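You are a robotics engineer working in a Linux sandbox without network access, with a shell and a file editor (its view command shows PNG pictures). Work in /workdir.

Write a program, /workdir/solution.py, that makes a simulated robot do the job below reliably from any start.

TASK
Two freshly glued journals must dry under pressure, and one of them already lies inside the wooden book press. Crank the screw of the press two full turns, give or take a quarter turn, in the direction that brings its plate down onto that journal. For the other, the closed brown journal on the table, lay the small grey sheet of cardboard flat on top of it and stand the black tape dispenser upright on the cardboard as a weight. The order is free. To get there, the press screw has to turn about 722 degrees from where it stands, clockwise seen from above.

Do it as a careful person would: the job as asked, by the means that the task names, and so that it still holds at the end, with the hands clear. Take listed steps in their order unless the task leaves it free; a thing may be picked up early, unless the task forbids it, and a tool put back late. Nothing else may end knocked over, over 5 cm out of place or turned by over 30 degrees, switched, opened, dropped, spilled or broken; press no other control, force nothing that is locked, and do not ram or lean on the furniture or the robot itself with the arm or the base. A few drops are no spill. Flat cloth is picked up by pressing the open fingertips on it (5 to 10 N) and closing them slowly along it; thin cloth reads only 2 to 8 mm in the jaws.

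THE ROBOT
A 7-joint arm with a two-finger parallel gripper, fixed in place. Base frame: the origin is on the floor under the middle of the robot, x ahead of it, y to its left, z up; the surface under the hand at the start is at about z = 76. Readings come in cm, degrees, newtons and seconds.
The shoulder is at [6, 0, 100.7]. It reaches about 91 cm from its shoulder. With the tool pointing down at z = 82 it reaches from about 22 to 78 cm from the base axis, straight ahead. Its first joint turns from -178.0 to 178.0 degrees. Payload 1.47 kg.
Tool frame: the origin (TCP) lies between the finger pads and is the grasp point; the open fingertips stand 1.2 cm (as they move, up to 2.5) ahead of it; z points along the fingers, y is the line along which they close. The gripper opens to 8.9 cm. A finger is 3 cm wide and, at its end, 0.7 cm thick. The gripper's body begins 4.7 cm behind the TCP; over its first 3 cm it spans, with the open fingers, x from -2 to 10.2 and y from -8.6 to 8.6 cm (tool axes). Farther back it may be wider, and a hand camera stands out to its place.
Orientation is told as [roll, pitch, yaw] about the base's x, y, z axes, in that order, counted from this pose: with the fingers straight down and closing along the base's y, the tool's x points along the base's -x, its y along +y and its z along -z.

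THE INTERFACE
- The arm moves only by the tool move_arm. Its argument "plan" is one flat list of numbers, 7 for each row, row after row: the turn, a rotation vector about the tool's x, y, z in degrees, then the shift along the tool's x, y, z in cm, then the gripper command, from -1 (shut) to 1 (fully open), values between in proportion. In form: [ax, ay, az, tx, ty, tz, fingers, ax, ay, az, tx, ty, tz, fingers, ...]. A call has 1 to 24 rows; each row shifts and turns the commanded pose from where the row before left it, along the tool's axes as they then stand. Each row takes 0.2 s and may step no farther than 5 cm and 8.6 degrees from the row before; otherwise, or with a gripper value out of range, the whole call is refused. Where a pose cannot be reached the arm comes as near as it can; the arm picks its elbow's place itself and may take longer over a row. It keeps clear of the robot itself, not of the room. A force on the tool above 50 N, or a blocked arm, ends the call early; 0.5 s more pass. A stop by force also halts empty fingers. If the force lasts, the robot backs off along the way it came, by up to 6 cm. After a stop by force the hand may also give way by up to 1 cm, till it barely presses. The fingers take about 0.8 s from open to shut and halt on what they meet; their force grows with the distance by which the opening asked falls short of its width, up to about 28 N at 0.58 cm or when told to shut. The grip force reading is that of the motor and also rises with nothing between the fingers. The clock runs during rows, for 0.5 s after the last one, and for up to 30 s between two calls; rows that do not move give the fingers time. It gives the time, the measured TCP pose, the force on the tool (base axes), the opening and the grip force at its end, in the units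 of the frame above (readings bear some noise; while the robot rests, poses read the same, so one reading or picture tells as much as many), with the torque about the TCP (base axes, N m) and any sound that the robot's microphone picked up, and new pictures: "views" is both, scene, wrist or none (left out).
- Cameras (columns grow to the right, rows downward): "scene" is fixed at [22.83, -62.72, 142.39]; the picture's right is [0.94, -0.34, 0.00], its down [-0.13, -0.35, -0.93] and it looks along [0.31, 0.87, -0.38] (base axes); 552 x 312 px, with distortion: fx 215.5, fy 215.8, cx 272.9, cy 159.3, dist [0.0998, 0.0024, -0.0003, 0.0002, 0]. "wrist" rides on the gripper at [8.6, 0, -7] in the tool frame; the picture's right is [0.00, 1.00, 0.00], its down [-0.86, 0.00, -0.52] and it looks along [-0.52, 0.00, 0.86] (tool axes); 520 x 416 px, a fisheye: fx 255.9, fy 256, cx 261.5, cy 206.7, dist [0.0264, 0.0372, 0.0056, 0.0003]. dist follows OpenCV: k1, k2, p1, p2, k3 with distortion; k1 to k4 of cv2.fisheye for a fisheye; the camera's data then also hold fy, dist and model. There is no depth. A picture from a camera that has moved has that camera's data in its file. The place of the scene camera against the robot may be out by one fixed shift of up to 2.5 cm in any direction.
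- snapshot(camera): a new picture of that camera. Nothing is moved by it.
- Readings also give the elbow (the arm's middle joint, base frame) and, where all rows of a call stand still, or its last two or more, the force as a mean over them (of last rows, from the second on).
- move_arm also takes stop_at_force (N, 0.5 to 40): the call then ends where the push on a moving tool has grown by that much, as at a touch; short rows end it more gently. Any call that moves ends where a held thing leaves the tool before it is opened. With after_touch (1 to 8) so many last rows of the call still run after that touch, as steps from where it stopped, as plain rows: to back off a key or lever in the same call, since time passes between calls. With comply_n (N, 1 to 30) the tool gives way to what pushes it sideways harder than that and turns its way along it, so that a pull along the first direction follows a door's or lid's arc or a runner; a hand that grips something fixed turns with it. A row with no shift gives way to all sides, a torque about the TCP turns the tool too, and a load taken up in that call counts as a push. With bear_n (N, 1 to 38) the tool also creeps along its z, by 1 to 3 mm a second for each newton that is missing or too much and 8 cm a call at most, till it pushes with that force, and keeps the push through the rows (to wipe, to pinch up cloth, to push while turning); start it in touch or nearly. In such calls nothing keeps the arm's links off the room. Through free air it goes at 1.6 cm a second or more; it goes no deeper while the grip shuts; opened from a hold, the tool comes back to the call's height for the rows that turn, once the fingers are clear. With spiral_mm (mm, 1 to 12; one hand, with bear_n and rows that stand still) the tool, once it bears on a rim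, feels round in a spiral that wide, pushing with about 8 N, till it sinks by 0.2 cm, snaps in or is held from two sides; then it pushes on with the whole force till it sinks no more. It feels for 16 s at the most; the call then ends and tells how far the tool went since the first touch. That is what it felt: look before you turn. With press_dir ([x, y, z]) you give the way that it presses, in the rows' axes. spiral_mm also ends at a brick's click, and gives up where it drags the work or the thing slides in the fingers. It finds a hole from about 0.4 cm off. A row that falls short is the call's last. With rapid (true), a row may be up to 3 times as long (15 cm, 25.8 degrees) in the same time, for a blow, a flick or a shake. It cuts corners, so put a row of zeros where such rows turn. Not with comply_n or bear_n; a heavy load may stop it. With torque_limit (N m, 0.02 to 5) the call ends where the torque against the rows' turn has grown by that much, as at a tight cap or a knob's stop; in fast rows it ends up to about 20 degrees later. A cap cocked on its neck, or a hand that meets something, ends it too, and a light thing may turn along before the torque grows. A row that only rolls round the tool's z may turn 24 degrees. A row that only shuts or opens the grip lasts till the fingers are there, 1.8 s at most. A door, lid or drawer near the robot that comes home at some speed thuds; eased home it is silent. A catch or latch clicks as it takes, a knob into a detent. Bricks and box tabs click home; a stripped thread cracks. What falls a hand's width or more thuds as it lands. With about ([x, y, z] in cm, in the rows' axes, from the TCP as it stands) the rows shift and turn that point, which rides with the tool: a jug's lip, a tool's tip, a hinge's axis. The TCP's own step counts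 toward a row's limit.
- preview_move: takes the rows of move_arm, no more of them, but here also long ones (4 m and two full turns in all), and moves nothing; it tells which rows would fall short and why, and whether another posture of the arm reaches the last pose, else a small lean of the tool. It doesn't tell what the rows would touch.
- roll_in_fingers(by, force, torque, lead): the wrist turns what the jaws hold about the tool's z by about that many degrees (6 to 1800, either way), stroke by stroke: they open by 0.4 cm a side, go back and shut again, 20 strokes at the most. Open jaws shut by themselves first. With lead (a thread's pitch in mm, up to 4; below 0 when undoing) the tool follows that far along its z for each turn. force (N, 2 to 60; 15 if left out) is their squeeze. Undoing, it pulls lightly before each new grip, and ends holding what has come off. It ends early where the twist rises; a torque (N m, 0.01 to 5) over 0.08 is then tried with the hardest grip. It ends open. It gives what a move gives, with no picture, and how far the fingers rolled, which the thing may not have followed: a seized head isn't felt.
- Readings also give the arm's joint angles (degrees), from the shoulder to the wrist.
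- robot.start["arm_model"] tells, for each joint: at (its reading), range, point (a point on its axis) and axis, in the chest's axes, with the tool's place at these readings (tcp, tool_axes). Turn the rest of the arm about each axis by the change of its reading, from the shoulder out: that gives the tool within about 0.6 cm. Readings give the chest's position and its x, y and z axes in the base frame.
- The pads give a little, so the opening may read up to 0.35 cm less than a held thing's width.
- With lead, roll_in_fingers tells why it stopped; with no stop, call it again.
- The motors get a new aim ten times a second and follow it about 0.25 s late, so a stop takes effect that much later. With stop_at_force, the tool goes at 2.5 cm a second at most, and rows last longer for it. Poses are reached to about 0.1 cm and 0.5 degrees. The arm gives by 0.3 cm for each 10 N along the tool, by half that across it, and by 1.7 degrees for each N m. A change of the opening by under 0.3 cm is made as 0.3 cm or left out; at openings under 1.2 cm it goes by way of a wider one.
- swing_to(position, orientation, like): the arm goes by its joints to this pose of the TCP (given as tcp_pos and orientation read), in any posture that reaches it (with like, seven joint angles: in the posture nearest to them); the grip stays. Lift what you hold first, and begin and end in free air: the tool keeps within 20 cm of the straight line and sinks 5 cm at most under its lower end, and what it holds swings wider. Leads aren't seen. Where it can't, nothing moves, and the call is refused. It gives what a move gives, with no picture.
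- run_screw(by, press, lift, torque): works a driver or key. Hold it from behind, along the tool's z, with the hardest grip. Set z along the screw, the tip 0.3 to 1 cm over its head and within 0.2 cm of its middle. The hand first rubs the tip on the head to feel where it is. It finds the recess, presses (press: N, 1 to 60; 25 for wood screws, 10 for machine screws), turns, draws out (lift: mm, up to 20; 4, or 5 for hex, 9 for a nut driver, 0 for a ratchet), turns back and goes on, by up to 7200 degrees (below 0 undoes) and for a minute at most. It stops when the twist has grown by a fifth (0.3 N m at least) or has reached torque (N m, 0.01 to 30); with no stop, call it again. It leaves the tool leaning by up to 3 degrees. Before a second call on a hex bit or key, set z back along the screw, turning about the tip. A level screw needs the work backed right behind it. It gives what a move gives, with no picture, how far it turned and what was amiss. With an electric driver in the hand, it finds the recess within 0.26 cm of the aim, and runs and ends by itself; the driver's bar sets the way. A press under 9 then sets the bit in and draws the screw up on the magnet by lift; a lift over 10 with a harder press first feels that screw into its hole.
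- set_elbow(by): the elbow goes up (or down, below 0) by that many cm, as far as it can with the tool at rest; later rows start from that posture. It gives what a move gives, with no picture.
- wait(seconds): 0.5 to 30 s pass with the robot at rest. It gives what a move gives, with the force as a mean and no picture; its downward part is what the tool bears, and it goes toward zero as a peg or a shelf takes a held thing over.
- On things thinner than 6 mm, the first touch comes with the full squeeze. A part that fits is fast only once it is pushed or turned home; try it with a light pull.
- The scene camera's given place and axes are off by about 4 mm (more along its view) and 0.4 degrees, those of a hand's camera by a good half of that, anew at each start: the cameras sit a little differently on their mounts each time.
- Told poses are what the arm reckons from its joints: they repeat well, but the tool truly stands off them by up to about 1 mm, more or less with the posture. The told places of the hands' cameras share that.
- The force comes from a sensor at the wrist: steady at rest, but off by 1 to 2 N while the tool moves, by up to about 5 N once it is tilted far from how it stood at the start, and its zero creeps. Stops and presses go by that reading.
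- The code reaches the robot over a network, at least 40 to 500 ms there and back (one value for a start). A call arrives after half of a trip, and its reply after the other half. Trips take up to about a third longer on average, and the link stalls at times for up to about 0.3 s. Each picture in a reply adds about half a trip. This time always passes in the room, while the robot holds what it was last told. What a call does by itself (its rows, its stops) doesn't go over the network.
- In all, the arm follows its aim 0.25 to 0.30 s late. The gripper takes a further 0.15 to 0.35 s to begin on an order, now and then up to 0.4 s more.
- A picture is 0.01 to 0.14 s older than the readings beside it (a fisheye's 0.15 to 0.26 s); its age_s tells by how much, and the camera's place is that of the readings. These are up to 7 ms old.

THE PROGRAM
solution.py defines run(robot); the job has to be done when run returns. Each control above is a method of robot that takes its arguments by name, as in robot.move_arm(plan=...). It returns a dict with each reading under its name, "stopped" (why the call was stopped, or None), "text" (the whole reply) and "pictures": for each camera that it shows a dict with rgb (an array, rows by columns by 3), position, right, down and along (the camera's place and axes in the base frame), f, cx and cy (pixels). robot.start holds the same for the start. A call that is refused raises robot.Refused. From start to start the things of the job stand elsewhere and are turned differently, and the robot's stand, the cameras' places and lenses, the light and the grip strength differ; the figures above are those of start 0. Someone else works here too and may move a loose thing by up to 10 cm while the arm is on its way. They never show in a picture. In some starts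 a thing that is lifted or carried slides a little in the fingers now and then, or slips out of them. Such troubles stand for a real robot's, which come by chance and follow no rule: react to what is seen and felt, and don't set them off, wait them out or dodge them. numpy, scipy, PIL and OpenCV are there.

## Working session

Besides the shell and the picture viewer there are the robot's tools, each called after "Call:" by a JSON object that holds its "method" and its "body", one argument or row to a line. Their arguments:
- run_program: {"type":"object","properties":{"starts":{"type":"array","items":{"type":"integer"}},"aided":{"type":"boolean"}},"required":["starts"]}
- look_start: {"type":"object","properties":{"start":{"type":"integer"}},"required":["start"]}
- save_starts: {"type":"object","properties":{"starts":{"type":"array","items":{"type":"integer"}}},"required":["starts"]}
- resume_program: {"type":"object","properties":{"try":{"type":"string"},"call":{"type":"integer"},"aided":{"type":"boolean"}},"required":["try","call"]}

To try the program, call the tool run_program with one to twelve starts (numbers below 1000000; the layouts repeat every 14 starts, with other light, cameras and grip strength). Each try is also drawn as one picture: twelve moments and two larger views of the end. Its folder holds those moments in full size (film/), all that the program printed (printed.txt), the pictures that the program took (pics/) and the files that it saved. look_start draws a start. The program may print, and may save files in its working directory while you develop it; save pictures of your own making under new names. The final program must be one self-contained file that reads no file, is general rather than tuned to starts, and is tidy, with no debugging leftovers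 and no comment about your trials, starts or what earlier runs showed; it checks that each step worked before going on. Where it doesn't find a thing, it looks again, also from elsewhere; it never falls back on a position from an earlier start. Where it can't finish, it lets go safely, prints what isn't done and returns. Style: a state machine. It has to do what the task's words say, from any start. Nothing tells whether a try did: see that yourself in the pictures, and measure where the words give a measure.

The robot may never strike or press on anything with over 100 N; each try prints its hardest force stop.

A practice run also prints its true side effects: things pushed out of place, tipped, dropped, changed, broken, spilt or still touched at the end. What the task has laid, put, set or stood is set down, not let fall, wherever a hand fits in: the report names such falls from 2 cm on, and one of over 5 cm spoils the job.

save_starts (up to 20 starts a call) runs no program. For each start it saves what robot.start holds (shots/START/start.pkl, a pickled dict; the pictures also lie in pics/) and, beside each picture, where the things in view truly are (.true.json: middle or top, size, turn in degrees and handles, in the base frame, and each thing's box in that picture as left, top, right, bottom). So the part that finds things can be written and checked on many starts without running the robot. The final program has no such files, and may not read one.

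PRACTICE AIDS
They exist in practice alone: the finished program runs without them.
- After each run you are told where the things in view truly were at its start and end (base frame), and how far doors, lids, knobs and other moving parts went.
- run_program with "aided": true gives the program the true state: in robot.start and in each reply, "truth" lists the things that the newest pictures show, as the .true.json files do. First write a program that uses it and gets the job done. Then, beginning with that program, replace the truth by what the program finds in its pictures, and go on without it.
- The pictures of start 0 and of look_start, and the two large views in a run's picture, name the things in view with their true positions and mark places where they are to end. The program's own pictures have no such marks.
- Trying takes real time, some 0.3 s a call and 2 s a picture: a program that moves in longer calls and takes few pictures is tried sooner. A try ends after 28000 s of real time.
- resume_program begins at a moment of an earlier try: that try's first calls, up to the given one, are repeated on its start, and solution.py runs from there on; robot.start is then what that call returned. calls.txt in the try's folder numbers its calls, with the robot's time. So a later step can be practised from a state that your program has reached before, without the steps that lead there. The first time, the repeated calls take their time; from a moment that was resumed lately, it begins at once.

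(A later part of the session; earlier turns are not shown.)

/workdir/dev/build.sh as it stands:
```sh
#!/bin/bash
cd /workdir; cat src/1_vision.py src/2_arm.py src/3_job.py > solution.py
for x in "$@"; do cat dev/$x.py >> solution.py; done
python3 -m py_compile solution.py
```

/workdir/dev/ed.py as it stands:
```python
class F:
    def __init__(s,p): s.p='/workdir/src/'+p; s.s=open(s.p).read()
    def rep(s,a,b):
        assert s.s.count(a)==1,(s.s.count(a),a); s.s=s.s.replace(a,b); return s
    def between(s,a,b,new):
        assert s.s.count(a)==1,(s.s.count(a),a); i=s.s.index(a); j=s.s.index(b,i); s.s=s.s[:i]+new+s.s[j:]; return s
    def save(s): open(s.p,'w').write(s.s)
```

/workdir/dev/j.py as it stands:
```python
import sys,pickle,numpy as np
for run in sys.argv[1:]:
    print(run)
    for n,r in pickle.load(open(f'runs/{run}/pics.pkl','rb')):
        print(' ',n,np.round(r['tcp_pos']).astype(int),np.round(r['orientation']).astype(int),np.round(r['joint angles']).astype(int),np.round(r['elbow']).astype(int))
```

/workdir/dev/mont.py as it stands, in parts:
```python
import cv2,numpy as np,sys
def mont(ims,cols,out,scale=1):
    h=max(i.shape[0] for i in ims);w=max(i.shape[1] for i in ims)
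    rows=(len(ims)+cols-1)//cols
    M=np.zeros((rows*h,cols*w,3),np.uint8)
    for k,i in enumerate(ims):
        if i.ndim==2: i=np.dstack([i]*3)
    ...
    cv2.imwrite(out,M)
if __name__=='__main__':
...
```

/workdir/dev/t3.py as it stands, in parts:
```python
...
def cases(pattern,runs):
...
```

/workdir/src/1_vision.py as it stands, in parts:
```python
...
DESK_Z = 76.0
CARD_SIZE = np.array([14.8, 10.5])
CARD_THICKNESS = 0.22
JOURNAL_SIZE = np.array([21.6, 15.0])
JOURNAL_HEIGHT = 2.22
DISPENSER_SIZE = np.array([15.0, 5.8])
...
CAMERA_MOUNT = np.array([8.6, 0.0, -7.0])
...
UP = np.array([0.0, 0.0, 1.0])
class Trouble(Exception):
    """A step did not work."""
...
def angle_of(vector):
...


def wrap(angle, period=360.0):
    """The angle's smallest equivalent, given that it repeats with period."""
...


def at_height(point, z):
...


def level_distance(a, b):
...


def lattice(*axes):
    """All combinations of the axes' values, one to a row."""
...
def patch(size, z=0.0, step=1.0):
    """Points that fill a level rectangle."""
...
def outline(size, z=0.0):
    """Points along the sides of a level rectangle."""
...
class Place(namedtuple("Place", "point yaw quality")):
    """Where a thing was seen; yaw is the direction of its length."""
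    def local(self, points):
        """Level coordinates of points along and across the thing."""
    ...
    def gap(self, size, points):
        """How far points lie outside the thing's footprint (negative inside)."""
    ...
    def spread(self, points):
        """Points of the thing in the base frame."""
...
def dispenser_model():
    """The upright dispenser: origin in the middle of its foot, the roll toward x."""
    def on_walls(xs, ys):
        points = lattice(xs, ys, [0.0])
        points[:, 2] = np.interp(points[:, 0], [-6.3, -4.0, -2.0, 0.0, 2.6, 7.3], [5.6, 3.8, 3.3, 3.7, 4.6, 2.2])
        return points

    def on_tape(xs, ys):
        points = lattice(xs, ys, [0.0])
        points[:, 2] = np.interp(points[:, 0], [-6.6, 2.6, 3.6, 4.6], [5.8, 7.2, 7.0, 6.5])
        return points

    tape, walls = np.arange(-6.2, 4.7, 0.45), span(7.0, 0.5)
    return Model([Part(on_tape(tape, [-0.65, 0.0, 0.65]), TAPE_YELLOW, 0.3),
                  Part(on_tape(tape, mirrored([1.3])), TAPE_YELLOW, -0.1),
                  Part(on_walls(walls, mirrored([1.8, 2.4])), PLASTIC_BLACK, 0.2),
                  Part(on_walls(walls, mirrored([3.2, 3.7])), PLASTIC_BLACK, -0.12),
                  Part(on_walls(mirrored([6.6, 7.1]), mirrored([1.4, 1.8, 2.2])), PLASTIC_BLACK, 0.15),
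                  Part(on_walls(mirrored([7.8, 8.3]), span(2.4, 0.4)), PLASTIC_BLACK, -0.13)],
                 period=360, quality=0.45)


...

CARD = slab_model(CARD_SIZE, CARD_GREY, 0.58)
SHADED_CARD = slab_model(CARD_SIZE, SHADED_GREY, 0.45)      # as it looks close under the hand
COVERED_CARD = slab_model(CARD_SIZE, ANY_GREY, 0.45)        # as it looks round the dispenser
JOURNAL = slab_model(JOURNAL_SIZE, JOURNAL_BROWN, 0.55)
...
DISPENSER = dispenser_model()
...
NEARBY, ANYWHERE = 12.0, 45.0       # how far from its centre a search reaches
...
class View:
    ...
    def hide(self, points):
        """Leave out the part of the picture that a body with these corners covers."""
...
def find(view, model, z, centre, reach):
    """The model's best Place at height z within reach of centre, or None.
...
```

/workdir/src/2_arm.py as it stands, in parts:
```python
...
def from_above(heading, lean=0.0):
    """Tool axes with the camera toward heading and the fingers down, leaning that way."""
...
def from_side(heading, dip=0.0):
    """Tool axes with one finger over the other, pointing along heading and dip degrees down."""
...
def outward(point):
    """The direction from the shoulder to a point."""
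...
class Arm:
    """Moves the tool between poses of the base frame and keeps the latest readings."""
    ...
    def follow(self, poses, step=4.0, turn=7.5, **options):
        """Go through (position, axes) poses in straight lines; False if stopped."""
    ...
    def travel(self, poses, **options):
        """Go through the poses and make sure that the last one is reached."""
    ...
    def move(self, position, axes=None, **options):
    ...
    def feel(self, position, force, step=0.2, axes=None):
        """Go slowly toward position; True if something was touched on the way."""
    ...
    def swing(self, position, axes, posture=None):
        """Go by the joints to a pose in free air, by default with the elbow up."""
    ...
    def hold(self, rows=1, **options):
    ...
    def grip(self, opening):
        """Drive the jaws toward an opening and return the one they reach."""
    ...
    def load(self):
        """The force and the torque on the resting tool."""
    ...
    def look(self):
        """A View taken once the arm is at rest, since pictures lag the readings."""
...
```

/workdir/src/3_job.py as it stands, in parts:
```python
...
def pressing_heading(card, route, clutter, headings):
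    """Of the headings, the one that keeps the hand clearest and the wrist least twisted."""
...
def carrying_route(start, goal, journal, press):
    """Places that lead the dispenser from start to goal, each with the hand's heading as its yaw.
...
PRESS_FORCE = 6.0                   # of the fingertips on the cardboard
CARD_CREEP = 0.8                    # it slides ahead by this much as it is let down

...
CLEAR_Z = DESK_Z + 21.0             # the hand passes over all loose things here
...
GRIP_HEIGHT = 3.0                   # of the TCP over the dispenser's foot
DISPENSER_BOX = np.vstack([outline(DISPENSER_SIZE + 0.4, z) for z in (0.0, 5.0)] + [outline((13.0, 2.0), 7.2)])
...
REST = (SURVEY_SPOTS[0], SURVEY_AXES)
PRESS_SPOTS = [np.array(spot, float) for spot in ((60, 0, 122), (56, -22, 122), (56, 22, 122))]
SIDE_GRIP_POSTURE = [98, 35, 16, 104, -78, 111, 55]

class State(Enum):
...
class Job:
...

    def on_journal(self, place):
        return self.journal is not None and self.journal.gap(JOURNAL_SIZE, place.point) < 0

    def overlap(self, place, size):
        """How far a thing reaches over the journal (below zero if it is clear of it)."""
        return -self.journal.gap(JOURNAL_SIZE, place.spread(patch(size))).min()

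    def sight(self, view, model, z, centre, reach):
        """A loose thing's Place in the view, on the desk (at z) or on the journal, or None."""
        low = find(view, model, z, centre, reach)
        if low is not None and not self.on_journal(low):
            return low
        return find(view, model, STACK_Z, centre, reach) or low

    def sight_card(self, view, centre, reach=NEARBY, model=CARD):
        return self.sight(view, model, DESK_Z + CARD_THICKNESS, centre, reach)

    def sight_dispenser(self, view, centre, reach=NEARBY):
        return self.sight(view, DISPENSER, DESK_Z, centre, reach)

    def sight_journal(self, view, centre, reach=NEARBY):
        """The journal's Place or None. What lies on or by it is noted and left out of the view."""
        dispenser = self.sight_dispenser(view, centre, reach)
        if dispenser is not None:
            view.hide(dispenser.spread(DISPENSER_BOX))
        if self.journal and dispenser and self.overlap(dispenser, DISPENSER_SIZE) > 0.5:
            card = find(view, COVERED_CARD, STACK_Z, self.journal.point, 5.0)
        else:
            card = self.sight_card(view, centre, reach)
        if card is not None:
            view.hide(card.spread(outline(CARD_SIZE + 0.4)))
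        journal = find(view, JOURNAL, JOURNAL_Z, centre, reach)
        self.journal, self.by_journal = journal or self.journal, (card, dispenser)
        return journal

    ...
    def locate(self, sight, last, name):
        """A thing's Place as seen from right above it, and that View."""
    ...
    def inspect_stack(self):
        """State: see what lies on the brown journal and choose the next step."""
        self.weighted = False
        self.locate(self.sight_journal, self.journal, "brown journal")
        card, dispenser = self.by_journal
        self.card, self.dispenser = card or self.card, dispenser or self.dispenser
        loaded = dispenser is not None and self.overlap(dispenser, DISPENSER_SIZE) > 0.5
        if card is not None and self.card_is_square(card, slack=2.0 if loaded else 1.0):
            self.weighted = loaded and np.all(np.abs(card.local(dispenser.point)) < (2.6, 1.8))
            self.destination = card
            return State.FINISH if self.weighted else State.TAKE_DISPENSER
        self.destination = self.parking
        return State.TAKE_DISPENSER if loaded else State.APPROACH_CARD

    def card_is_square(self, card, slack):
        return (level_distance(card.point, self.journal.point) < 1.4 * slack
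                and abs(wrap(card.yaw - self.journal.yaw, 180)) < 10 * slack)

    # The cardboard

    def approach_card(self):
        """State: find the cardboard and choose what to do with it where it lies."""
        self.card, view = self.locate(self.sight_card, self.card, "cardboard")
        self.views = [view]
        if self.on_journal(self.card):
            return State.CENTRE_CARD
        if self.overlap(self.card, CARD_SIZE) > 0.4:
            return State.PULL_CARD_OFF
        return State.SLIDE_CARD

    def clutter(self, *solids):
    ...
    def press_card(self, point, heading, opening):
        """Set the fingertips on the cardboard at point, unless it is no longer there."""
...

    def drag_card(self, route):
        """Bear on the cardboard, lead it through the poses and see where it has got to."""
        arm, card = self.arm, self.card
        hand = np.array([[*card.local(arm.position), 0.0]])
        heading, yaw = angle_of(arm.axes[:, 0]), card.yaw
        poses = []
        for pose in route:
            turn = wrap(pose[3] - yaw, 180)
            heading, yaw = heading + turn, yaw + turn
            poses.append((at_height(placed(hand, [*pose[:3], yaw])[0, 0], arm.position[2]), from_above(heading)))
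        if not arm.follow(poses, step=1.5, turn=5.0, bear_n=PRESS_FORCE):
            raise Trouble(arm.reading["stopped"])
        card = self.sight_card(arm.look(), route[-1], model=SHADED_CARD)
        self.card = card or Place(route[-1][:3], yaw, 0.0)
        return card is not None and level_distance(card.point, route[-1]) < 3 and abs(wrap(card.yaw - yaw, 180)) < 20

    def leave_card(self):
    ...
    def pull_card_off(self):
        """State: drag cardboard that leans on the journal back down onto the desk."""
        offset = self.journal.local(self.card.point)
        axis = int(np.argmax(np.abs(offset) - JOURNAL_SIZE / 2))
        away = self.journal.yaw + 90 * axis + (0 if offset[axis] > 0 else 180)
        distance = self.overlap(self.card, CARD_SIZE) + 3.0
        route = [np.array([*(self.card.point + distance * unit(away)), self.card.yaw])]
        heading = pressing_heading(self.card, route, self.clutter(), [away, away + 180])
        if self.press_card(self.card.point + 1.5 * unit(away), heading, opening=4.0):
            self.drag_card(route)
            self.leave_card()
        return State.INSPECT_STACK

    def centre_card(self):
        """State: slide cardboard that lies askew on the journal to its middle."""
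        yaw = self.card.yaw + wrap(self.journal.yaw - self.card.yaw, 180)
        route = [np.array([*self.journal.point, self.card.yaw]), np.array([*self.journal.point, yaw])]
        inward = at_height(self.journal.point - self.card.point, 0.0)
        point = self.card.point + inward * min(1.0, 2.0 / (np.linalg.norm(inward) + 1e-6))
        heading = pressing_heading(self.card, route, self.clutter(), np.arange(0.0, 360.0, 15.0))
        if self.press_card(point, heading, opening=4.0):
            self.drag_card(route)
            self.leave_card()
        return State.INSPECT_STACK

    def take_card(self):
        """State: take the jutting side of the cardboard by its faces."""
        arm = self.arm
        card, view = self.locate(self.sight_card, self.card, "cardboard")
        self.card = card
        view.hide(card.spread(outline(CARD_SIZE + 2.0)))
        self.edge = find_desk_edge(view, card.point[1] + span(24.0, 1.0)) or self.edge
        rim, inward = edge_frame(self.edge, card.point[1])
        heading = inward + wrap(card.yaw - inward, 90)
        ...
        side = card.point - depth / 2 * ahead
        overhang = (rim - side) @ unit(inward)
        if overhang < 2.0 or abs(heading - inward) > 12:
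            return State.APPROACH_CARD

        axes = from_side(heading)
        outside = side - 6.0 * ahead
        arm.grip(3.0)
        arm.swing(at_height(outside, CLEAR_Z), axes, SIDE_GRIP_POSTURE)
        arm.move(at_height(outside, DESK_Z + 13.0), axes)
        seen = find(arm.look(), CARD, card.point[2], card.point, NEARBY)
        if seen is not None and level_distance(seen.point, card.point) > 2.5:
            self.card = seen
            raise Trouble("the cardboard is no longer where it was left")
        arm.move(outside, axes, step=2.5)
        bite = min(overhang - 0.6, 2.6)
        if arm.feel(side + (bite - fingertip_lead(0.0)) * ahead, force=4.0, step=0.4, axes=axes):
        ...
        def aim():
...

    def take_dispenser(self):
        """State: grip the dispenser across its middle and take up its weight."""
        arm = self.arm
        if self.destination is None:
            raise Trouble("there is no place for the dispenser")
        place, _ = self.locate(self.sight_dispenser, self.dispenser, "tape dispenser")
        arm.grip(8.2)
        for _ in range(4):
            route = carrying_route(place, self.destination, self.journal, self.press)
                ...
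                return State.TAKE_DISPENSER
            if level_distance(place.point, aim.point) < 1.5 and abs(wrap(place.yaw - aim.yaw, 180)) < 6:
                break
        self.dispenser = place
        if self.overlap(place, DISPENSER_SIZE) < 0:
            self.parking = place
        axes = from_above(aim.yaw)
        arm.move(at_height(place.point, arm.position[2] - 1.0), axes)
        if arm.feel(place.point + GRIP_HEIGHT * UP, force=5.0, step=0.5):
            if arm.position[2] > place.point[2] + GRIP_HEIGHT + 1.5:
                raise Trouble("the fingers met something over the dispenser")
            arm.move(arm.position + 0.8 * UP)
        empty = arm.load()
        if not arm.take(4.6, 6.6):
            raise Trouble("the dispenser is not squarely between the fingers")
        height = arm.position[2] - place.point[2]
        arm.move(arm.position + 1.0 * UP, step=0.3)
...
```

```bash
cd /workdir
cat > dev/tail.py <<'E'
import sys,re
# condensed log lines of calls a..b
run,a,b=sys.argv[1],int(sys.argv[2]),int(sys.argv[3]); n=0
for l in open(f'runs/{run}/log.txt'):
    if l[0]!=' ': n=int(l.split()[0])
    if not a<=n<=b or l.strip().endswith('None') or l.startswith('     load'): continue
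    if l[0]!=' ' and not('stopped' in l or re.search(r' [CDJS][\(\-0-9]',l) or re.search('/look ',l)): continue
    l=re.sub(r'stopped in row (\d+): the force on the tool changed.{30,48}po\w* ?',r'touch\1',l); l=re.sub(r' t [\d.]+','',l).replace(', ',',').replace('locate/look_over/look_down/','').replace('     find','  >').replace(' 12.0 ',' ')
    if '/look ' in l: l=re.sub(r' F \[.*?\] op [\d.]+','',l)
    print(l.rstrip()[:200])
E
python3 dev/ev.py '014*' | grep -v "^   "; for s in 29 31 34 35; do grep -n "set_dispenser/carry/grip" runs/014_start$s/log.txt | cut -c1-200; done
```

```text
014_start28 I ap sl tk lay REC I ap sl tk lay I td sd REC I td sd I F
014_start29 I ap sl tk lay REC I ap sl tk lay I td sd REC I td REC I td REC I td REC I td REC I td REC I td REC I td REC I F
014_start30 I ap sl tk lay REC I ap PULL I ap sl ap sl tk ap sl tk lay I td sd REC I td sd I F
014_start31 I ap sl ap sl tk REC I ap sl tk lay REC I ap PULL I ap PULL I ap sl tk lay I td sd REC I td REC I td REC I td REC I td REC I td REC I td REC I td REC I F
014_start32 I ap sl tk lay REC I ap PULL I ap PULL I ap PULL I ap PULL I ap PULL I ap sl tk lay I td sd REC I td sd I F
014_start33 I ap sl tk lay REC I ap PULL I ap PULL I ap PULL I ap PULL I ap PULL I ap PULL I ap PULL I ap PULL I ap F
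014_start34 I ap sl tk lay REC I ap CEN I ap CEN I td sd REC I td REC I td REC I td REC I td REC I td REC I td REC I td REC I F
014_start35 I ap sl tk lay REC I ap CEN I td sd REC I td F
179:137 set_dispenser/carry/grip t 354.9 [44.7, -2.6, 83.0] F [-0.1, 0.3, 0.7] op 6.55   C([42.8, 6.6, 78.3], -86.0, 0, 78.2) J([43.3, 6.6, 76.9], -86.0, 0, 76.0) D([44.6, -3.0, 81.4], 94.0, 14, 76.0)
271:201 set_dispenser/carry/grip t 431.1 [38.2, -3.2, 82.7] F [-0.7, -0.3, -0.5] op 6.55   C([45.7, 8.2, 78.3], 6.0, 0, 78.2) D([37.6, -3.1, 81.4], 11.0, 15, 76.0)
176:122 set_dispenser/carry/grip t 309.2 [32.4, 5.2, 83.4] F [-0.4, 0.1, -0.1] op 6.64   C([24.1, 9.2, 78.3], 9.0, 0, 78.2) J([24.5, 9.0, 76.9], 177.0, 0, 76.0) D([33.9, 5.1, 81.3], 176.0, 14, 76.0)
149:108 set_dispenser/carry/grip t 272.7 [30.4, -1.9, 83.0] F [0.1, -0.3, -0.2] op 6.55   C([30.2, 8.5, 78.3], 178.0, 0, 78.2) D([30.3, -3.2, 81.7], 84.0, 18, 76.0)
```

```bash
cd /workdir && python3 dev/tail.py 014_start29 138 153; echo; python3 dev/tail.py 014_start35 109 122; echo; python3 dev/tail.py 014_start33 66 112; python3 - <<'E'
import sys,pickle,re; sys.path.insert(0,'dev')
from mont import mont
ims=[]
for s,n0 in((29,138),(35,109)):
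    P=[r for n,r in pickle.load(open(f'runs/014_start{s}/pics.pkl','rb')) if n>n0]
    ims+=[r['pictures']['wrist']['rgb'][:,:,::-1] for r in P[1:3]]
mont(ims,4,'pics/m.png',.7)
E
```

```text
143 inspect_stack/look [36.5,5.6,99.0]
  > DISPENSER 76.0 ([44.3,-2.6],92.3,0.79)
  > COVERED_CARD 78.4 5.0 ([42.4,7.0],4.8,0.9)
  > JOURNAL 78.2 ([42.9,6.9],4.3,0.94)
145 take_dispenser/look [37.9,-2.2,99.0]
  > DISPENSER 76.0 ([44.4,-2.4],93.7,0.74)
148 take_dispenser/look [44.4,-2.4,87.1]
  > DISPENSER 76.0 ([44.9,-3.2],91.2,0.72)
150 take_dispenser/feel [44.9,-3.2,80.8] F [-0.6,0.0,2.5] op 8.17 touch13

114 inspect_stack/look [24.0,6.6,99.0]
  > DISPENSER 76.0 ([30.6,-2.9],82.5,0.71)
  > COVERED_CARD 78.4 5.0 ([30.2,8.9],88.8,0.95)
  > JOURNAL 78.2 ([30.0,8.7],84.5,0.91)
116 take_dispenser/look [24.2,-2.1,99.0]
  > DISPENSER 76.0 ([30.5,-2.6],85.0,0.67)
119 take_dispenser/look [30.5,-2.7,87.0]
122 take_dispenser/look [24.2,-2.2,98.9]
  > DISPENSER 76.0 ([30.6,-2.6],85.0,0.7)

67 take_card/take/grip [21.2,47.0,76.2] F [0.0,0.1,0.9] op 0.25   C([26.6,47.0,76.2],0.0,0,76.0)
68 lay_card/carry [22.1,47.0,81.1] F [-0.3,0.2,0.2] op 0.25   C([27.0,46.9,78.9],0.0,24,76.6)
69 lay_card/carry [33.6,18.4,83.7] F [0.0,0.3,0.3] op 0.25   C([34.8,13.6,81.5],-75.0,24,79.2)
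70 lay_card/carry [32.5,22.4,85.6] F [-0.2,0.5,0.6] op 5.01   C([34.4,15.3,78.1],-76.0,18,76.0)
78 inspect_stack/look [30.3,5.7,99.0]
  > CARD 76.2 ([34.0,15.3],8.5,0.74)
  > JOURNAL 78.2 ([36.7,7.3],2.5,0.9)
80 approach_card/look [28.2,12.1,99.0]
  > CARD 76.2 ([34.4,15.0],12.9,0.85)
83 pull_card_off/press_card/confirm/look [34.4,16.6,85.0]
  > SHADED_CARD 76.2 ([34.7,15.1],14.8,0.69)
85 pull_card_off/press_card/feel [34.4,16.5,80.8] F [0.1,0.6,0.8] op 4.03 touch6
86 pull_card_off/press_card/confirm/look [34.4,16.5,80.8]
  > SHADED_CARD 76.2 ([34.4,15.1],14.2,0.66)
87 pull_card_off/drag_card [34.0,25.0,79.4] F [-0.1,0.4,0.7] op 4.03   C([34.4,15.4,78.1],-76.0,18,76.0)
88 pull_card_off/drag_card/look [34.0,24.9,79.4]
  > SHADED_CARD 76.2 ([20.0,34.3],88.7,0.46)
92 inspect_stack/look [30.4,5.8,99.1]
  > CARD 76.2 ([34.0,15.2],189.0,0.74)
  > JOURNAL 78.2 ([36.5,7.2],2.4,0.91)
94 approach_card/look [28.2,12.1,99.0]
  > CARD 76.2 ([34.3,15.0],12.9,0.86)
97 pull_card_off/press_card/confirm/look [34.3,16.5,85.0]
  > SHADED_CARD 76.2 ([34.6,15.0],14.8,0.69)
99 pull_card_off/press_card/feel [34.3,16.6,80.7] F [-0.4,0.6,0.8] op 4.03 touch6
100 pull_card_off/press_card/confirm/look [34.3,16.6,80.7]
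  > SHADED_CARD 76.2 ([34.7,15.1],14.2,0.67)
101 pull_card_off/drag_card [33.5,25.1,79.2] F [0.2,0.3,0.0] op 4.03   C([34.4,15.5,78.1],-76.0,18,76.0)
102 pull_card_off/drag_card/look [33.5,25.0,79.2]
  > SHADED_CARD 76.2 ([19.9,34.4],91.0,0.46)
106 inspect_stack/look [30.2,5.8,98.9]
  > CARD 76.2 ([34.0,15.4],188.4,0.74)
  > JOURNAL 78.2 ([36.6,7.3],3.1,0.89)
108 approach_card/look [28.3,12.3,99.0]
  > CARD 76.2 ([34.3,15.1],12.3,0.85)
111 pull_card_off/press_card/confirm/look [34.1,16.6,85.0]
  > SHADED_CARD 76.2 ([34.9,15.2],14.2,0.69)
```

View /workdir/pics/m.png

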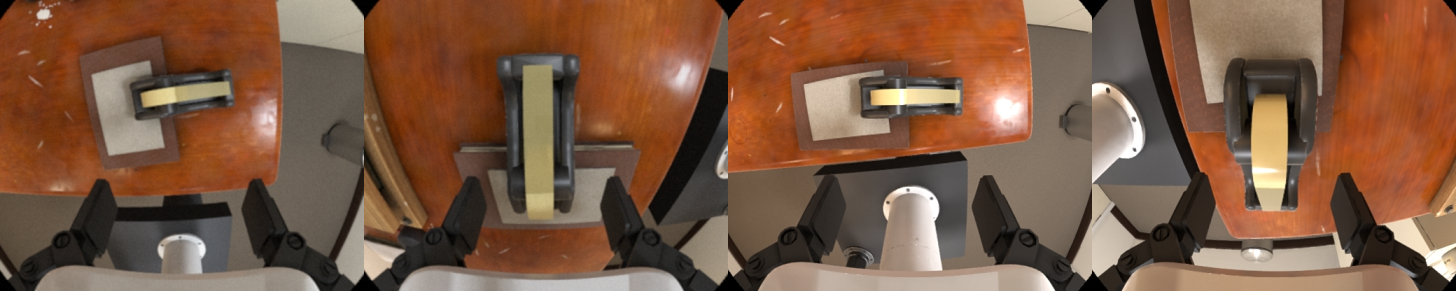

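```bash
cd /workdir && grep -n -B4 -A1 -m1 "recover" runs/014_start31/log.txt | cut -c1-150; python3 dev/j.py 014_start31 | sed -n 15,22p; echo; python3 dev/tail.py 014_start30 84 135 | grep -v "inspect_stack\|JOURNAL"; echo; python3 dev/tail.py 014_start34 70 105
```

```text
90-70 take_card/locate/look_over/look_down/move t 181.1 [21.7, 37.9, 99.0] F [-0.8, -0.2, -0.1] op 8.88  
91-71 take_card/locate/look_over/look_down/look t 181.9 [21.7, 38.0, 99.0] F [-1.3, 0.2, -0.2] op 8.88  
92-     find CARD 76.2 12.0 ([23.8, 43.9], 1.9, 0.99)
93-72 take_card/grip t 184.2 [21.7, 38.0, 99.0] F [-1.4, 0.3, -0.4] op 3.04  
94:74 recover/withdraw/release/grip t 186.2 [21.7, 38.0, 99.0] F [-1.4, 0.3, -0.4] op 8.04  
95-75 recover/withdraw/rise/move t 187.0 [21.7, 37.9, 100.0] F [-1.1, 0.0, -0.4] op 8.04  
  63 [56 27 77] [   0    0 -118] [ 33  34  -4 104   4  42 -36] [ 24  11 122]
  65 [28 44 77] [   0    0 -105] [ 58  22   5 124  -4  34  -9] [ 14  14 126]
  67 [24 44 77] [   0    0 -104] [ 61  20   7 128  -5  33  -4] [ 13  13 126]
  71 [22 38 99] [   0   15 -112] [ 58 -23   9 140   5  48  -4] [  2  -5 130]
  79 [39  7 99] [   0   15 -169] [ 19 -40  -7 152  -6  53   6] [ -8  -5 127]
  81 [21 38 99] [   0   15 -112] [ 52 -24  14 140   9  49  -7] [  0  -5 129]
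  83 [23 39 99] [   0   15 -113] [ 51 -20  15 137   8  47  -6] [  2  -3 130]
  86 [24 44 85] [   0    0 -118] [ 49  10  19 126  -6  45  10] [ 11   9 129]

85 pull_card_off/press_card/feel [35.6,22.6,80.1] F [0.1,0.3,1.0] op 4.0 touch9 C([35.4,21.3,77.5],118.0,10,76.0) J([43.0,9.1,76.9],-90.0,0,76.0)
86 pull_card_off/press_card/confirm/look [35.6,22.6,80.1]   J([43.0,9.0,76.9],-90.0,0,76.0)
  > SHADED_CARD 76.2 ([35.8,21.2],29.6,0.75)
87 pull_card_off/drag_card [35.5,27.5,79.4] F [0.2,-0.9,2.1] op 4.0   C([35.5,24.0,77.1],118.0,7,76.0) J([43.0,9.1,76.9],-90.0,0,76.0)
88 pull_card_off/drag_card/look [35.5,27.5,79.4]
  > SHADED_CARD 76.2 ([35.8,23.9],28.4,0.71)
89 pull_card_off/leave_card/move [35.5,27.5,80.8] F [0.2,0.1,0.1] op 4.0   C([35.4,23.9,77.1],118.0,11,76.0) J([43.0,9.0,76.9],-90.0,0,76.0)
  > CARD 76.2 ([35.1,24.2],24.5,0.75)
94 approach_card/look [30.0,20.0,99.0]
  > CARD 76.2 ([35.5,23.7],27.7,0.89)
96 slide_card/look_over/look_down/look [27.2,30.0,99.0]
99 slide_card/press_card/confirm/look [35.5,23.6,85.0]
  > SHADED_CARD 76.2 ([36.6,22.4],28.9,0.64)
102 approach_card/look [31.4,18.6,99.0]
  > CARD 76.2 ([35.5,23.9],27.7,0.91)
104 slide_card/look_over/look_down/look [27.2,30.2,99.0]
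107 slide_card/press_card/confirm/look [35.6,23.9,85.0]
  > SHADED_CARD 76.2 ([35.0,22.9],18.6,0.57)
109 slide_card/press_card/feel [35.5,23.9,78.6] F [-0.3,0.2,0.6] op 8.88 touch11 C([35.5,23.9,77.1],118.0,7,76.0)
110 slide_card/press_card/confirm/look [35.5,23.9,78.6]
  > SHADED_CARD 76.2 ([35.9,24.0],28.9,0.74)
111 slide_card/drag_card [25.4,46.7,77.2] F [1.3,-3.0,6.4] op 9.0   C([31.7,43.5,76.1],159.0,0,76.0)
112 slide_card/drag_card/look [25.4,46.7,77.2]   C([31.7,43.6,76.1],159.0,0,76.0)
116 take_card/look [23.0,41.0,98.9]
  > CARD 76.2 ([31.6,43.5],69.0,0.99)
118 take_card/look [28.3,37.9,99.1]
  > CARD 76.2 ([31.6,43.6],68.7,0.99)
120 approach_card/look [28.3,38.0,99.1]
  > CARD 76.2 ([31.6,43.6],69.0,0.99)
122 slide_card/look_over/look_down/look [25.2,39.4,99.0]
125 slide_card/press_card/confirm/look [31.6,43.7,85.0]
  > SHADED_CARD 76.2 ([31.6,43.5],69.3,0.94)
127 slide_card/press_card/feel [31.6,43.6,77.5] F [-0.2,-0.1,0.9] op 8.88 touch17
128 slide_card/press_card/confirm/look [31.7,43.6,77.5]
  > SHADED_CARD 76.2 ([31.8,43.8],69.9,0.9)
129 slide_card/drag_card [25.5,46.9,77.5] F [1.2,0.0,5.9] op 8.88   C([25.7,46.9,76.1],179.0,0,76.0)
130 slide_card/drag_card/look [25.5,46.9,77.5]
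  > SHADED_CARD 76.2 ([25.9,47.0],89.1,0.74)
131 slide_card/drag_card [20.9,47.0,77.5] F [1.7,0.7,4.2] op 8.88   C([21.1,47.0,76.1],179.0,0,76.0)
132 slide_card/drag_card/look [20.9,47.0,77.5]
  > SHADED_CARD 76.2 ([21.3,47.1],90.1,0.64)
133 slide_card/leave_card/move [20.9,46.8,78.6] F [-0.3,0.1,0.1] op 8.88   C([21.1,47.0,76.1],180.0,0,76.0)

70 lay_card/carry [22.8,22.1,85.7] F [-0.1,1.0,1.0] op 0.24   C([24.2,15.2,82.5],11.0,24,79.4)
71 lay_card/carry [22.0,26.2,87.5] F [0.0,1.3,1.1] op 4.99   C([23.2,19.1,81.5],9.0,26,78.2)
72 lay_card/carry/grip [22.0,26.1,87.5] F [0.2,1.4,1.1] op 0.29   C([23.4,18.1,82.7],10.0,32,78.6)
73 recover/withdraw/feel [22.1,26.2,82.9] F [0.2,1.4,1.8] op 0.29   C([23.6,17.3,80.2],9.0,14,78.2)
74 recover/withdraw/feel [22.0,26.2,79.5] F [0.0,1.2,1.3] op 0.32   C([23.7,17.1,78.5],10.0,1,78.2)
75 recover/withdraw/release/grip [22.2,25.7,80.0] F [-1.1,-10.1,19.4] op 2.64   C([23.7,17.0,78.3],10.0,0,78.2)
81 inspect_stack/look [19.0,6.1,99.0]
  > CARD 76.2 ([23.9,17.5],100.1,0.78)
  > CARD 78.4 ([23.9,16.8],100.5,0.93)
  > JOURNAL 78.2 ([24.9,8.9],87.5,0.77)
83 approach_card/look [19.1,12.4,99.1]
  > CARD 76.2 ([23.9,17.5],100.2,0.77)
  > CARD 78.4 ([23.9,17.0],100.2,0.97)
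86 centre_card/press_card/confirm/look [24.1,15.0,85.0]
  > SHADED_CARD 76.2 ([24.7,17.2],100.1,0.65)
  > SHADED_CARD 78.4 ([23.9,17.0],100.5,0.74)
88 centre_card/press_card/feel [24.2,15.1,80.9] F [-0.3,0.1,0.8] op 4.0 touch5
89 centre_card/press_card/confirm/look [24.2,15.1,80.9]
  > SHADED_CARD 76.2 ([22.5,19.1],188.8,0.55)
  > SHADED_CARD 78.4 ([23.9,16.9],101.8,0.6)
90 centre_card/drag_card [25.0,7.1,80.8] F [1.8,1.3,4.8] op 4.0   C([24.8,9.3,78.3],8.0,0,78.2)
91 centre_card/drag_card/look [24.9,7.1,80.8]
  > SHADED_CARD 76.2 ([25.9,9.5],98.0,0.69)
  > SHADED_CARD 78.4 ([25.1,9.2],97.0,0.71)
92 centre_card/leave_card/move [24.7,7.1,82.0] F [-0.2,-0.3,-0.3] op 4.0   C([24.7,9.2,78.3],7.0,0,78.2)
95 inspect_stack/look [19.0,6.1,99.0]
  > CARD 76.2 ([24.7,9.6],97.6,0.78)
  > CARD 78.4 ([24.9,9.3],97.6,0.98)
  > JOURNAL 78.2 ([25.2,8.8],87.5,0.73)
97 approach_card/look [19.2,6.4,99.0]
  > CARD 76.2 ([24.7,9.6],97.6,0.78)
  > CARD 78.4 ([24.9,9.2],97.3,0.97)
100 centre_card/press_card/confirm/look [25.1,8.8,85.0]
  > SHADED_CARD 76.2 ([24.6,9.3],97.2,0.71)
  > SHADED_CARD 78.4 ([24.9,9.3],97.6,0.85)
102 centre_card/press_card/feel [25.2,8.8,80.9] F [-0.6,0.2,0.8] op 4.0 touch5
103 centre_card/press_card/confirm/look [25.2,8.8,80.9]
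  > SHADED_CARD 76.2 ([24.5,9.3],96.4,0.68)
  > SHADED_CARD 78.4 ([25.0,9.1],97.6,0.74)
104 centre_card/drag_card [25.4,8.5,80.8] F [1.1,-0.4,3.2] op 4.0   C([24.9,9.0,78.3],7.0,0,78.2)
105 centre_card/drag_card/look [25.4,8.5,80.8]
  > SHADED_CARD 76.2 ([26.5,11.1],185.8,0.59)
  > SHADED_CARD 78.4 ([25.2,9.0],96.4,0.69)
```

```bash
cd /workdir && cat > dev/t7.py <<'E'
import sys; sys.path.insert(0,'dev')
from t3 import *
# best false fits with the true thing hidden
out={}
for run,n,r,v,K in cases('(survey|inspect_stack).*/look ','runs/013_start1*'):
    if n>60: continue
    D=K['tape dispenser']; d=Place(at_height(D['centre'],76),D['yaw'],1)
    v.hide(d.spread(DISPENSER_BOX*1.15))
    p=find(v,DISPENSER._replace(quality=-1),76,r['tcp_pos'],ANYWHERE if n<10 else NEARBY)
    out.setdefault('D',[]).append(p.quality if p else -1)
    C=K['grey board']; c=Place(at_height(C['centre'],76.2),C['yaw']+90,1)
    v.hide(c.spread(outline(CARD_SIZE+2)))
    p=find(v,CARD._replace(quality=-1),76.2,r['tcp_pos'],ANYWHERE if n<10 else NEARBY)
    out.setdefault('C',[]).append(p.quality if p else -1)
for k,v in out.items(): print(k,np.array(v))
E
python3 dev/t7.py; cat src/1_vision.py src/2_arm.py src/3_job.py > solution.py; cat >> solution.py <<'E'

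def run(robot):
    arm=Arm(robot)
    for y in (44,47,50,53,56):
        for h in (-10,0,10):
            arm.swing(*REST)
            axes=from_above(outward([22,y]),15); arm.move(np.array([22,y,108.])-axes@CAMERA_MOUNT,axes)
            try:
                arm.swing(np.array([10.,y,97]),from_side(h),SIDE_GRIP_POSTURE)
                a=np.round(arm.reading['elbow']).tolist()
                arm.move(np.array([10.,y,76.2]),from_side(h))
                print(y,h,a,np.round(arm.reading['joint angles']).astype(int).tolist(),np.round(arm.reading['elbow']).tolist())
                arm.move(np.array([14.,y,100]),from_side(h))
            except Exception as e: print(y,h,e)
E
```

```text
D [-1.    0.22 -1.    0.08 -0.04  0.19 -1.    0.11 -1.    0.14 -1.    0.23]
C [0.48 0.02 0.51 0.11 0.49 0.33 0.55 0.32 0.56 0.02 0.51 0.06]
```

Call:
{"method": "run_program", "body": {
  "starts": [31],
  "aided": true
}}

```text
start 31: the program ran to its end; ended at 177 s after 69 calls; force stops 0; side effects: none; picture: runs/015_start31/film.png
truly, at the start (base frame, cm): press screw middle [74.9, -4.2, 98.9], turned to 1278.0 degrees (shut 0.0, open 2925.0); grey board middle [50.3, 28.8, 76.1], turned 78.0 degrees; sewn journal middle [45.6, 7.9, 76.9], turned -173.0 degrees; tape dispenser middle [30.6, -13.2, 79.6], turned 70.0 degrees; brown journal front board middle [45.6, 7.9, 78.1], turned to -0.0 degrees (shut 0.0, open 175.0)
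truly, at the end (base frame, cm): press screw middle [74.9, -4.2, 98.9], turned to 1278.0 degrees (shut 0.0, open 2925.0); grey board middle [50.3, 28.8, 76.1], turned 78.0 degrees; sewn journal middle [45.6, 7.9, 76.9], turned -173.0 degrees; tape dispenser middle [30.6, -13.2, 79.6], turned 70.0 degrees
truly, parts that move: press screw turns from 0 (shut) to 2925 (open) degrees: 1278 at the start, 1278 to 1278 on the way, 1278 at the end; brown journal front board turns from 0 (shut) to 175 (open) degrees: -0 at the start, -0 to -0 on the way, -0 at the end
44 -10 [1.0, 20.0, 123.0] [102, 62, 16, 92, -68, 114, 72] [-1.0, 28.0, 110.0]
44 0 [1.0, 17.0, 125.0] [102, 58, 16, 103, -74, 109, 75] [-1.0, 26.0, 112.0]
44 10 [1.0, 14.0, 127.0] [104, 54, 15, 112, -80, 105, 78] [-2.0, 26.0, 114.0]
47 -10 [0.0, 21.0, 121.0] [103, 65, 14, 85, -69, 114, 68] [-2.0, 28.0, 108.0]
47 0 it found no way there; nothing moved
47 10 [0.0, 15.0, 126.0] [107, 55, 10, 107, -80, 102, 74] [-3.0, 26.0, 113.0]
50 -10 [-0.0, 22.0, 120.0] [105, 69, 11, 77, -70, 114, 63] [-3.0, 28.0, 106.0]
50 0 it found no way there; nothing moved
50 10 [1.0, 18.0, 124.0] [103, 58, 14, 101, -85, 105, 70] [-1.0, 27.0, 112.0]
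53 -10 [-1.0, 24.0, 117.0] [106, 74, 9, 68, -72, 114, 57] [-3.0, 28.0, 104.0]
53 0 [-0.0, 21.0, 121.0] [103, 66, 13, 82, -80, 110, 62] [-2.0, 28.0, 108.0]
53 10 [1.0, 19.0, 123.0] [103, 62, 13, 94, -86, 104, 66] [-2.0, 27.0, 110.0]
56 -10 it found no way there; nothing moved
56 0 [-0.0, 23.0, 119.0] [104, 71, 12, 73, -81, 109, 57] [-2.0, 28.0, 105.0]
56 10 [1.0, 21.0, 121.0] [102, 65, 13, 87, -89, 105, 62] [-1.0, 28.0, 108.0]
```

```bash
cd /workdir && cat src/1_vision.py src/2_arm.py src/3_job.py > solution.py; cat >> solution.py <<'E'

def run(robot):
    arm=Arm(robot)
    for y in (44,47,50,53,56):
        for h in (-8,0,3,8):
            arm.swing(*REST)
            axes=from_above(outward([22,y]),15); arm.move(np.array([22,y,108.])-axes@CAMERA_MOUNT,axes)
            try:
                t=arm.reading['t']
                arm.swing(np.array([22.,y,97]),from_side(h),[86,25,14,112,-72,105,50])
                a=round(arm.reading['t']-t,1),np.round(arm.reading['joint angles']).astype(int).tolist()
                arm.move(np.array([10.,y,89]),from_side(h))
                arm.move(np.array([10.,y,76.2]),from_side(h))
                print(y,h,*a,np.round(arm.reading['joint angles']).astype(int).tolist(),np.round(arm.reading['elbow']).astype(int).tolist())
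                arm.move(np.array([14.,y,100]),from_side(h))
            except Exception as e: print(y,h,e)
E
```

```text
(no output)
```

Call:
{"method": "run_program", "body": {
  "starts": [31],
  "aided": true
}}

```text
start 31: the program ran to its end; ended at 286 s after 120 calls; force stops 0; side effects: none; picture: runs/016_start31/film.png
truly, at the start (base frame, cm): press screw middle [74.9, -4.2, 98.9], turned to 1278.0 degrees (shut 0.0, open 2925.0); grey board middle [50.3, 28.8, 76.1], turned 78.0 degrees; sewn journal middle [45.6, 7.9, 76.9], turned -173.0 degrees; tape dispenser middle [30.6, -13.2, 79.6], turned 70.0 degrees; brown journal front board middle [45.6, 7.9, 78.1], turned to -0.0 degrees (shut 0.0, open 175.0)
truly, at the end (base frame, cm): press screw middle [74.9, -4.2, 98.9], turned to 1278.0 degrees (shut 0.0, open 2925.0); grey board middle [50.3, 28.8, 76.1], turned 78.0 degrees; sewn journal middle [45.6, 7.9, 76.9], turned -173.0 degrees; tape dispenser middle [30.6, -13.2, 79.6], turned 70.0 degrees
truly, parts that move: press screw turns from 0 (shut) to 2925 (open) degrees: 1278 at the start, 1278 to 1278 on the way, 1278 at the end; brown journal front board turns from 0 (shut) to 175 (open) degrees: -0 at the start, -0 to -0 on the way, -0 at the end
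44 -8 2.7 [88, 25, 15, 118, -77, 107, 55] [102, 62, 16, 94, -69, 113, 73] [-1, 27, 110]
44 0 2.7 [88, 20, 16, 126, -82, 101, 56] [102, 58, 17, 102, -75, 110, 75] [-1, 27, 112]
44 3 2.7 [88, 18, 15, 128, -84, 99, 56] [102, 57, 17, 106, -77, 109, 76] [-1, 26, 112]
44 8 2.7 [102, 14, 0, 133, -87, 92, 57] [106, 54, 13, 110, -78, 104, 77] [-3, 25, 114]
47 -8 2.6 [89, 29, 14, 111, -79, 108, 52] [102, 64, 15, 88, -71, 114, 68] [-1, 28, 109]
47 0 2.7 [87, 24, 16, 119, -85, 102, 54] [102, 61, 16, 96, -76, 110, 71] [-1, 27, 111]
47 3 3.5 [89, 22, 14, 122, -86, 99, 54] [102, 59, 16, 100, -78, 109, 72] [-1, 27, 111]
47 8 3.6 [87, 18, 16, 127, -90, 96, 55] [102, 57, 16, 105, -82, 106, 73] [-1, 26, 112]
50 -8 2.6 [90, 34, 13, 104, -81, 108, 50] [103, 68, 14, 80, -73, 114, 64] [-2, 28, 107]
50 0 3.5 [89, 28, 14, 113, -86, 102, 51] [102, 64, 15, 90, -78, 110, 67] [-1, 28, 109]
50 3 2.7 [88, 26, 14, 116, -87, 100, 52] [102, 62, 16, 93, -81, 109, 68] [-1, 27, 110]
50 8 2.7 [88, 23, 14, 120, -91, 96, 53] [101, 60, 16, 98, -84, 107, 70] [-1, 27, 111]
53 -8 2.5 [91, 38, 12, 96, -82, 108, 46] [103, 73, 14, 71, -77, 116, 59] [-2, 28, 105]
53 0 2.6 [91, 32, 11, 106, -86, 102, 49] [102, 67, 14, 82, -80, 110, 62] [-2, 28, 107]
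53 3 2.9 [88, 30, 14, 109, -89, 100, 49] [102, 66, 15, 86, -83, 109, 64] [-1, 28, 108]
53 8 2.8 [89, 27, 13, 114, -92, 96, 51] [102, 63, 14, 92, -86, 106, 66] [-1, 28, 110]
56 -8 2.6 [91, 43, 12, 88, -84, 109, 44] [105, 78, 12, 60, -78, 115, 52] [-3, 29, 102]
56 0 2.6 [90, 37, 12, 98, -88, 102, 46] [104, 72, 13, 73, -82, 110, 57] [-2, 28, 105]
56 3 2.8 [89, 35, 13, 102, -90, 100, 47] [103, 69, 14, 77, -84, 109, 59] [-2, 28, 106]
56 8 3.5 [90, 31, 10, 108, -93, 95, 48] [102, 66, 14, 84, -88, 106, 61] [-1, 28, 108]
```

```bash
cd /workdir && cat > /tmp/e4.py <<'E'
import sys; sys.path.insert(0,'/workdir/dev')
from ed import F
F('1_vision.py').rep('CARD_GREY, 0.58)','CARD_GREY, 0.64)').rep('SHADED_GREY, 0.45)','SHADED_GREY, 0.52)').rep('ANY_GREY, 0.45)','ANY_GREY, 0.48)').rep('''-0.13)],
                 period=360, quality=0.45)''','''-0.13)],
                 period=360, quality=0.38)''').save()
f=F('3_job.py')
f.rep('[98, 35, 16, 104, -78, 111, 55]','[86, 25, 14, 112, -72, 105, 50]').rep('arm.swing(at_height(outside, CLEAR_Z), axes','arm.swing(at_height(card.point, CLEAR_Z), axes')
f.between('    def on_journal(self, place):','    def sight_journal(','''    def on_journal(self, place):
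        return self.journal.gap(JOURNAL_SIZE, place.point) < 0

    def overlap(self, place, size):
        """How far a thing reaches over the journal (below zero if it is clear of it)."""
        return -self.journal.gap(JOURNAL_SIZE, place.spread(patch(size))).min() if self.journal else -np.inf

    def lift(self, place, size):
        """How far the journal raises the middle of a thing that lies or leans on it."""
        overlap = self.overlap(place, size)
        if overlap < TOUCHING:
            return 0.0
        outside = max(self.journal.gap(JOURNAL_SIZE, place.point), 0.0)
        return JOURNAL_HEIGHT * (overlap + outside) / (overlap + 2 * outside)

    def sight(self, view, model, size, z, centre, reach):
        """The Place of a loose thing, which lies at z unless the journal raises it, or None."""
        place = find(view, model, z, centre, reach) or find(view, model, z + JOURNAL_HEIGHT, centre, reach)
        if place is None:
            return None
        z += self.lift(place, size)
        return place if np.isclose(z, place.point[2]) else find(view, model, z, place.point, 3.0)

    def sight_card(self, view, centre, reach=NEARBY, model=CARD):
        return self.sight(view, model, CARD_SIZE, DESK_Z + CARD_THICKNESS, centre, reach)

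    def sight_dispenser(self, view, centre, reach=NEARBY):
        return self.sight(view, DISPENSER, DISPENSER_SIZE, DESK_Z, centre, reach)

''')
f.rep('if self.journal and dispenser and self.overlap(dispenser, DISPENSER_SIZE) > 0.5:','if dispenser is not None and self.overlap(dispenser, DISPENSER_SIZE) > TOUCHING:')
f.rep('if self.overlap(self.card, CARD_SIZE) > 0.4:','if self.overlap(self.card, CARD_SIZE) > TOUCHING:')
f.rep('''CARD_CREEP = 0.8 ''','''TOUCHING = 0.4                      # a thing that seems to overlap the journal by more rests on it
CARD_CREEP = 0.8 ''')
f.between('''        loaded = dispenser is not None and self.overlap''','''    # The cardboard
''','''        loaded = dispenser is not None and self.overlap(dispenser, DISPENSER_SIZE) > TOUCHING
        if card is not None and level_distance(card.point, self.journal.point) < (2.4 if loaded else 1.6):
            self.weighted = loaded and np.all(np.abs(card.local(dispenser.point)) < (2.6, 1.8))
            self.destination = card
            return State.FINISH if self.weighted else State.TAKE_DISPENSER
        self.destination = self.parking
        return State.TAKE_DISPENSER if loaded else State.APPROACH_CARD

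''')
f.rep('def drag_card(self, route):','def drag_card(self, route, step=1.5):').rep('''        if not arm.follow(poses, step=1.5, turn=5.0, bear_n=PRESS_FORCE):
''','''        if not (arm.hold(3, bear_n=PRESS_FORCE) and arm.follow(poses, step, turn=5.0, bear_n=PRESS_FORCE)):
''')
f.rep('''opening=4.0):
            self.drag_card(route)
            self.leave_card()
        return State.INSPECT_STACK

    def centre_card''','''opening=4.0):
            self.drag_card(route, step=0.3)
            self.leave_card()
        return State.INSPECT_STACK

    def centre_card''')
f.between('''        route = [np.array([*self.journal.point, self.card.yaw])''','''    def take_card(self):''','''        route = [np.array([*self.journal.point, yaw])]
        inward = at_height(self.journal.point - self.card.point, 0.0)
        point = self.card.point + inward * min(1.0, 2.0 / (np.linalg.norm(inward) + 1e-6))
        heading = pressing_heading(self.card, route, self.clutter(), np.arange(0.0, 360.0, 15.0))
        if self.press_card(point, heading, opening=4.0):
            self.drag_card(route, step=0.6)
            self.leave_card()
        return State.INSPECT_STACK

''')
f.between('''    def take_dispenser(self):''','''        if arm.feel(place.point + GRIP_HEIGHT''','''    def hover_over_dispenser(self):
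        """Bring the open hand over the dispenser, even if that is moved; returns its route."""
        arm = self.arm
        self.dispenser, _ = self.locate(self.sight_dispenser, self.dispenser, "tape dispenser")
        arm.grip(8.2)
        for _ in range(4):
            aim, *onward = carrying_route(self.dispenser, self.destination, self.journal, self.press)
            hover = aim.point + 11.0 * UP
            midway = (angle_of(arm.axes[:, 0]) + aim.yaw) / 2
            arm.travel([((arm.position + hover) / 2, from_above(midway)), (hover, from_above(aim.yaw))])
            seen = self.sight_dispenser(arm.look(), aim.point)
            if seen is None:
                break
            self.dispenser = seen
            if level_distance(seen.point, aim.point) < 1.5 and abs(wrap(seen.yaw - aim.yaw, 180)) < 6:
                return [seen._replace(yaw=aim.yaw), *onward]
        raise Trouble("the dispenser is not where it was seen")

    def take_dispenser(self):
        """State: grip the dispenser across its middle and take up its weight."""
        arm = self.arm
        if self.destination is None:
            raise Trouble("there is no place for the dispenser")
        route = self.hover_over_dispenser()
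        place, tilt = route[0], 0.0
        if self.overlap(place, DISPENSER_SIZE) < 0:
            self.parking = place
        elif not self.on_journal(place):
            ahead, behind = self.journal.gap(JOURNAL_SIZE, place.spread(lattice([0.5, -0.5], [0.0], [0.0])))
            tilt = np.degrees((behind - ahead) * (place.point[2] - DESK_Z) / (DISPENSER_SIZE[0] / 2))
        axes = from_above(place.yaw, tilt)
        arm.move(place.point - 10.0 * axes[:, 2], axes)
''')
f.rep('if arm.feel(place.point + GRIP_HEIGHT * UP, force=5.0, step=0.5):','if arm.feel(place.point - GRIP_HEIGHT * axes[:, 2], force=5.0, step=0.5):')
f.save()
E
python3 /tmp/e4.py && dev/build.sh dbg inj
```

```text
(no output)
```

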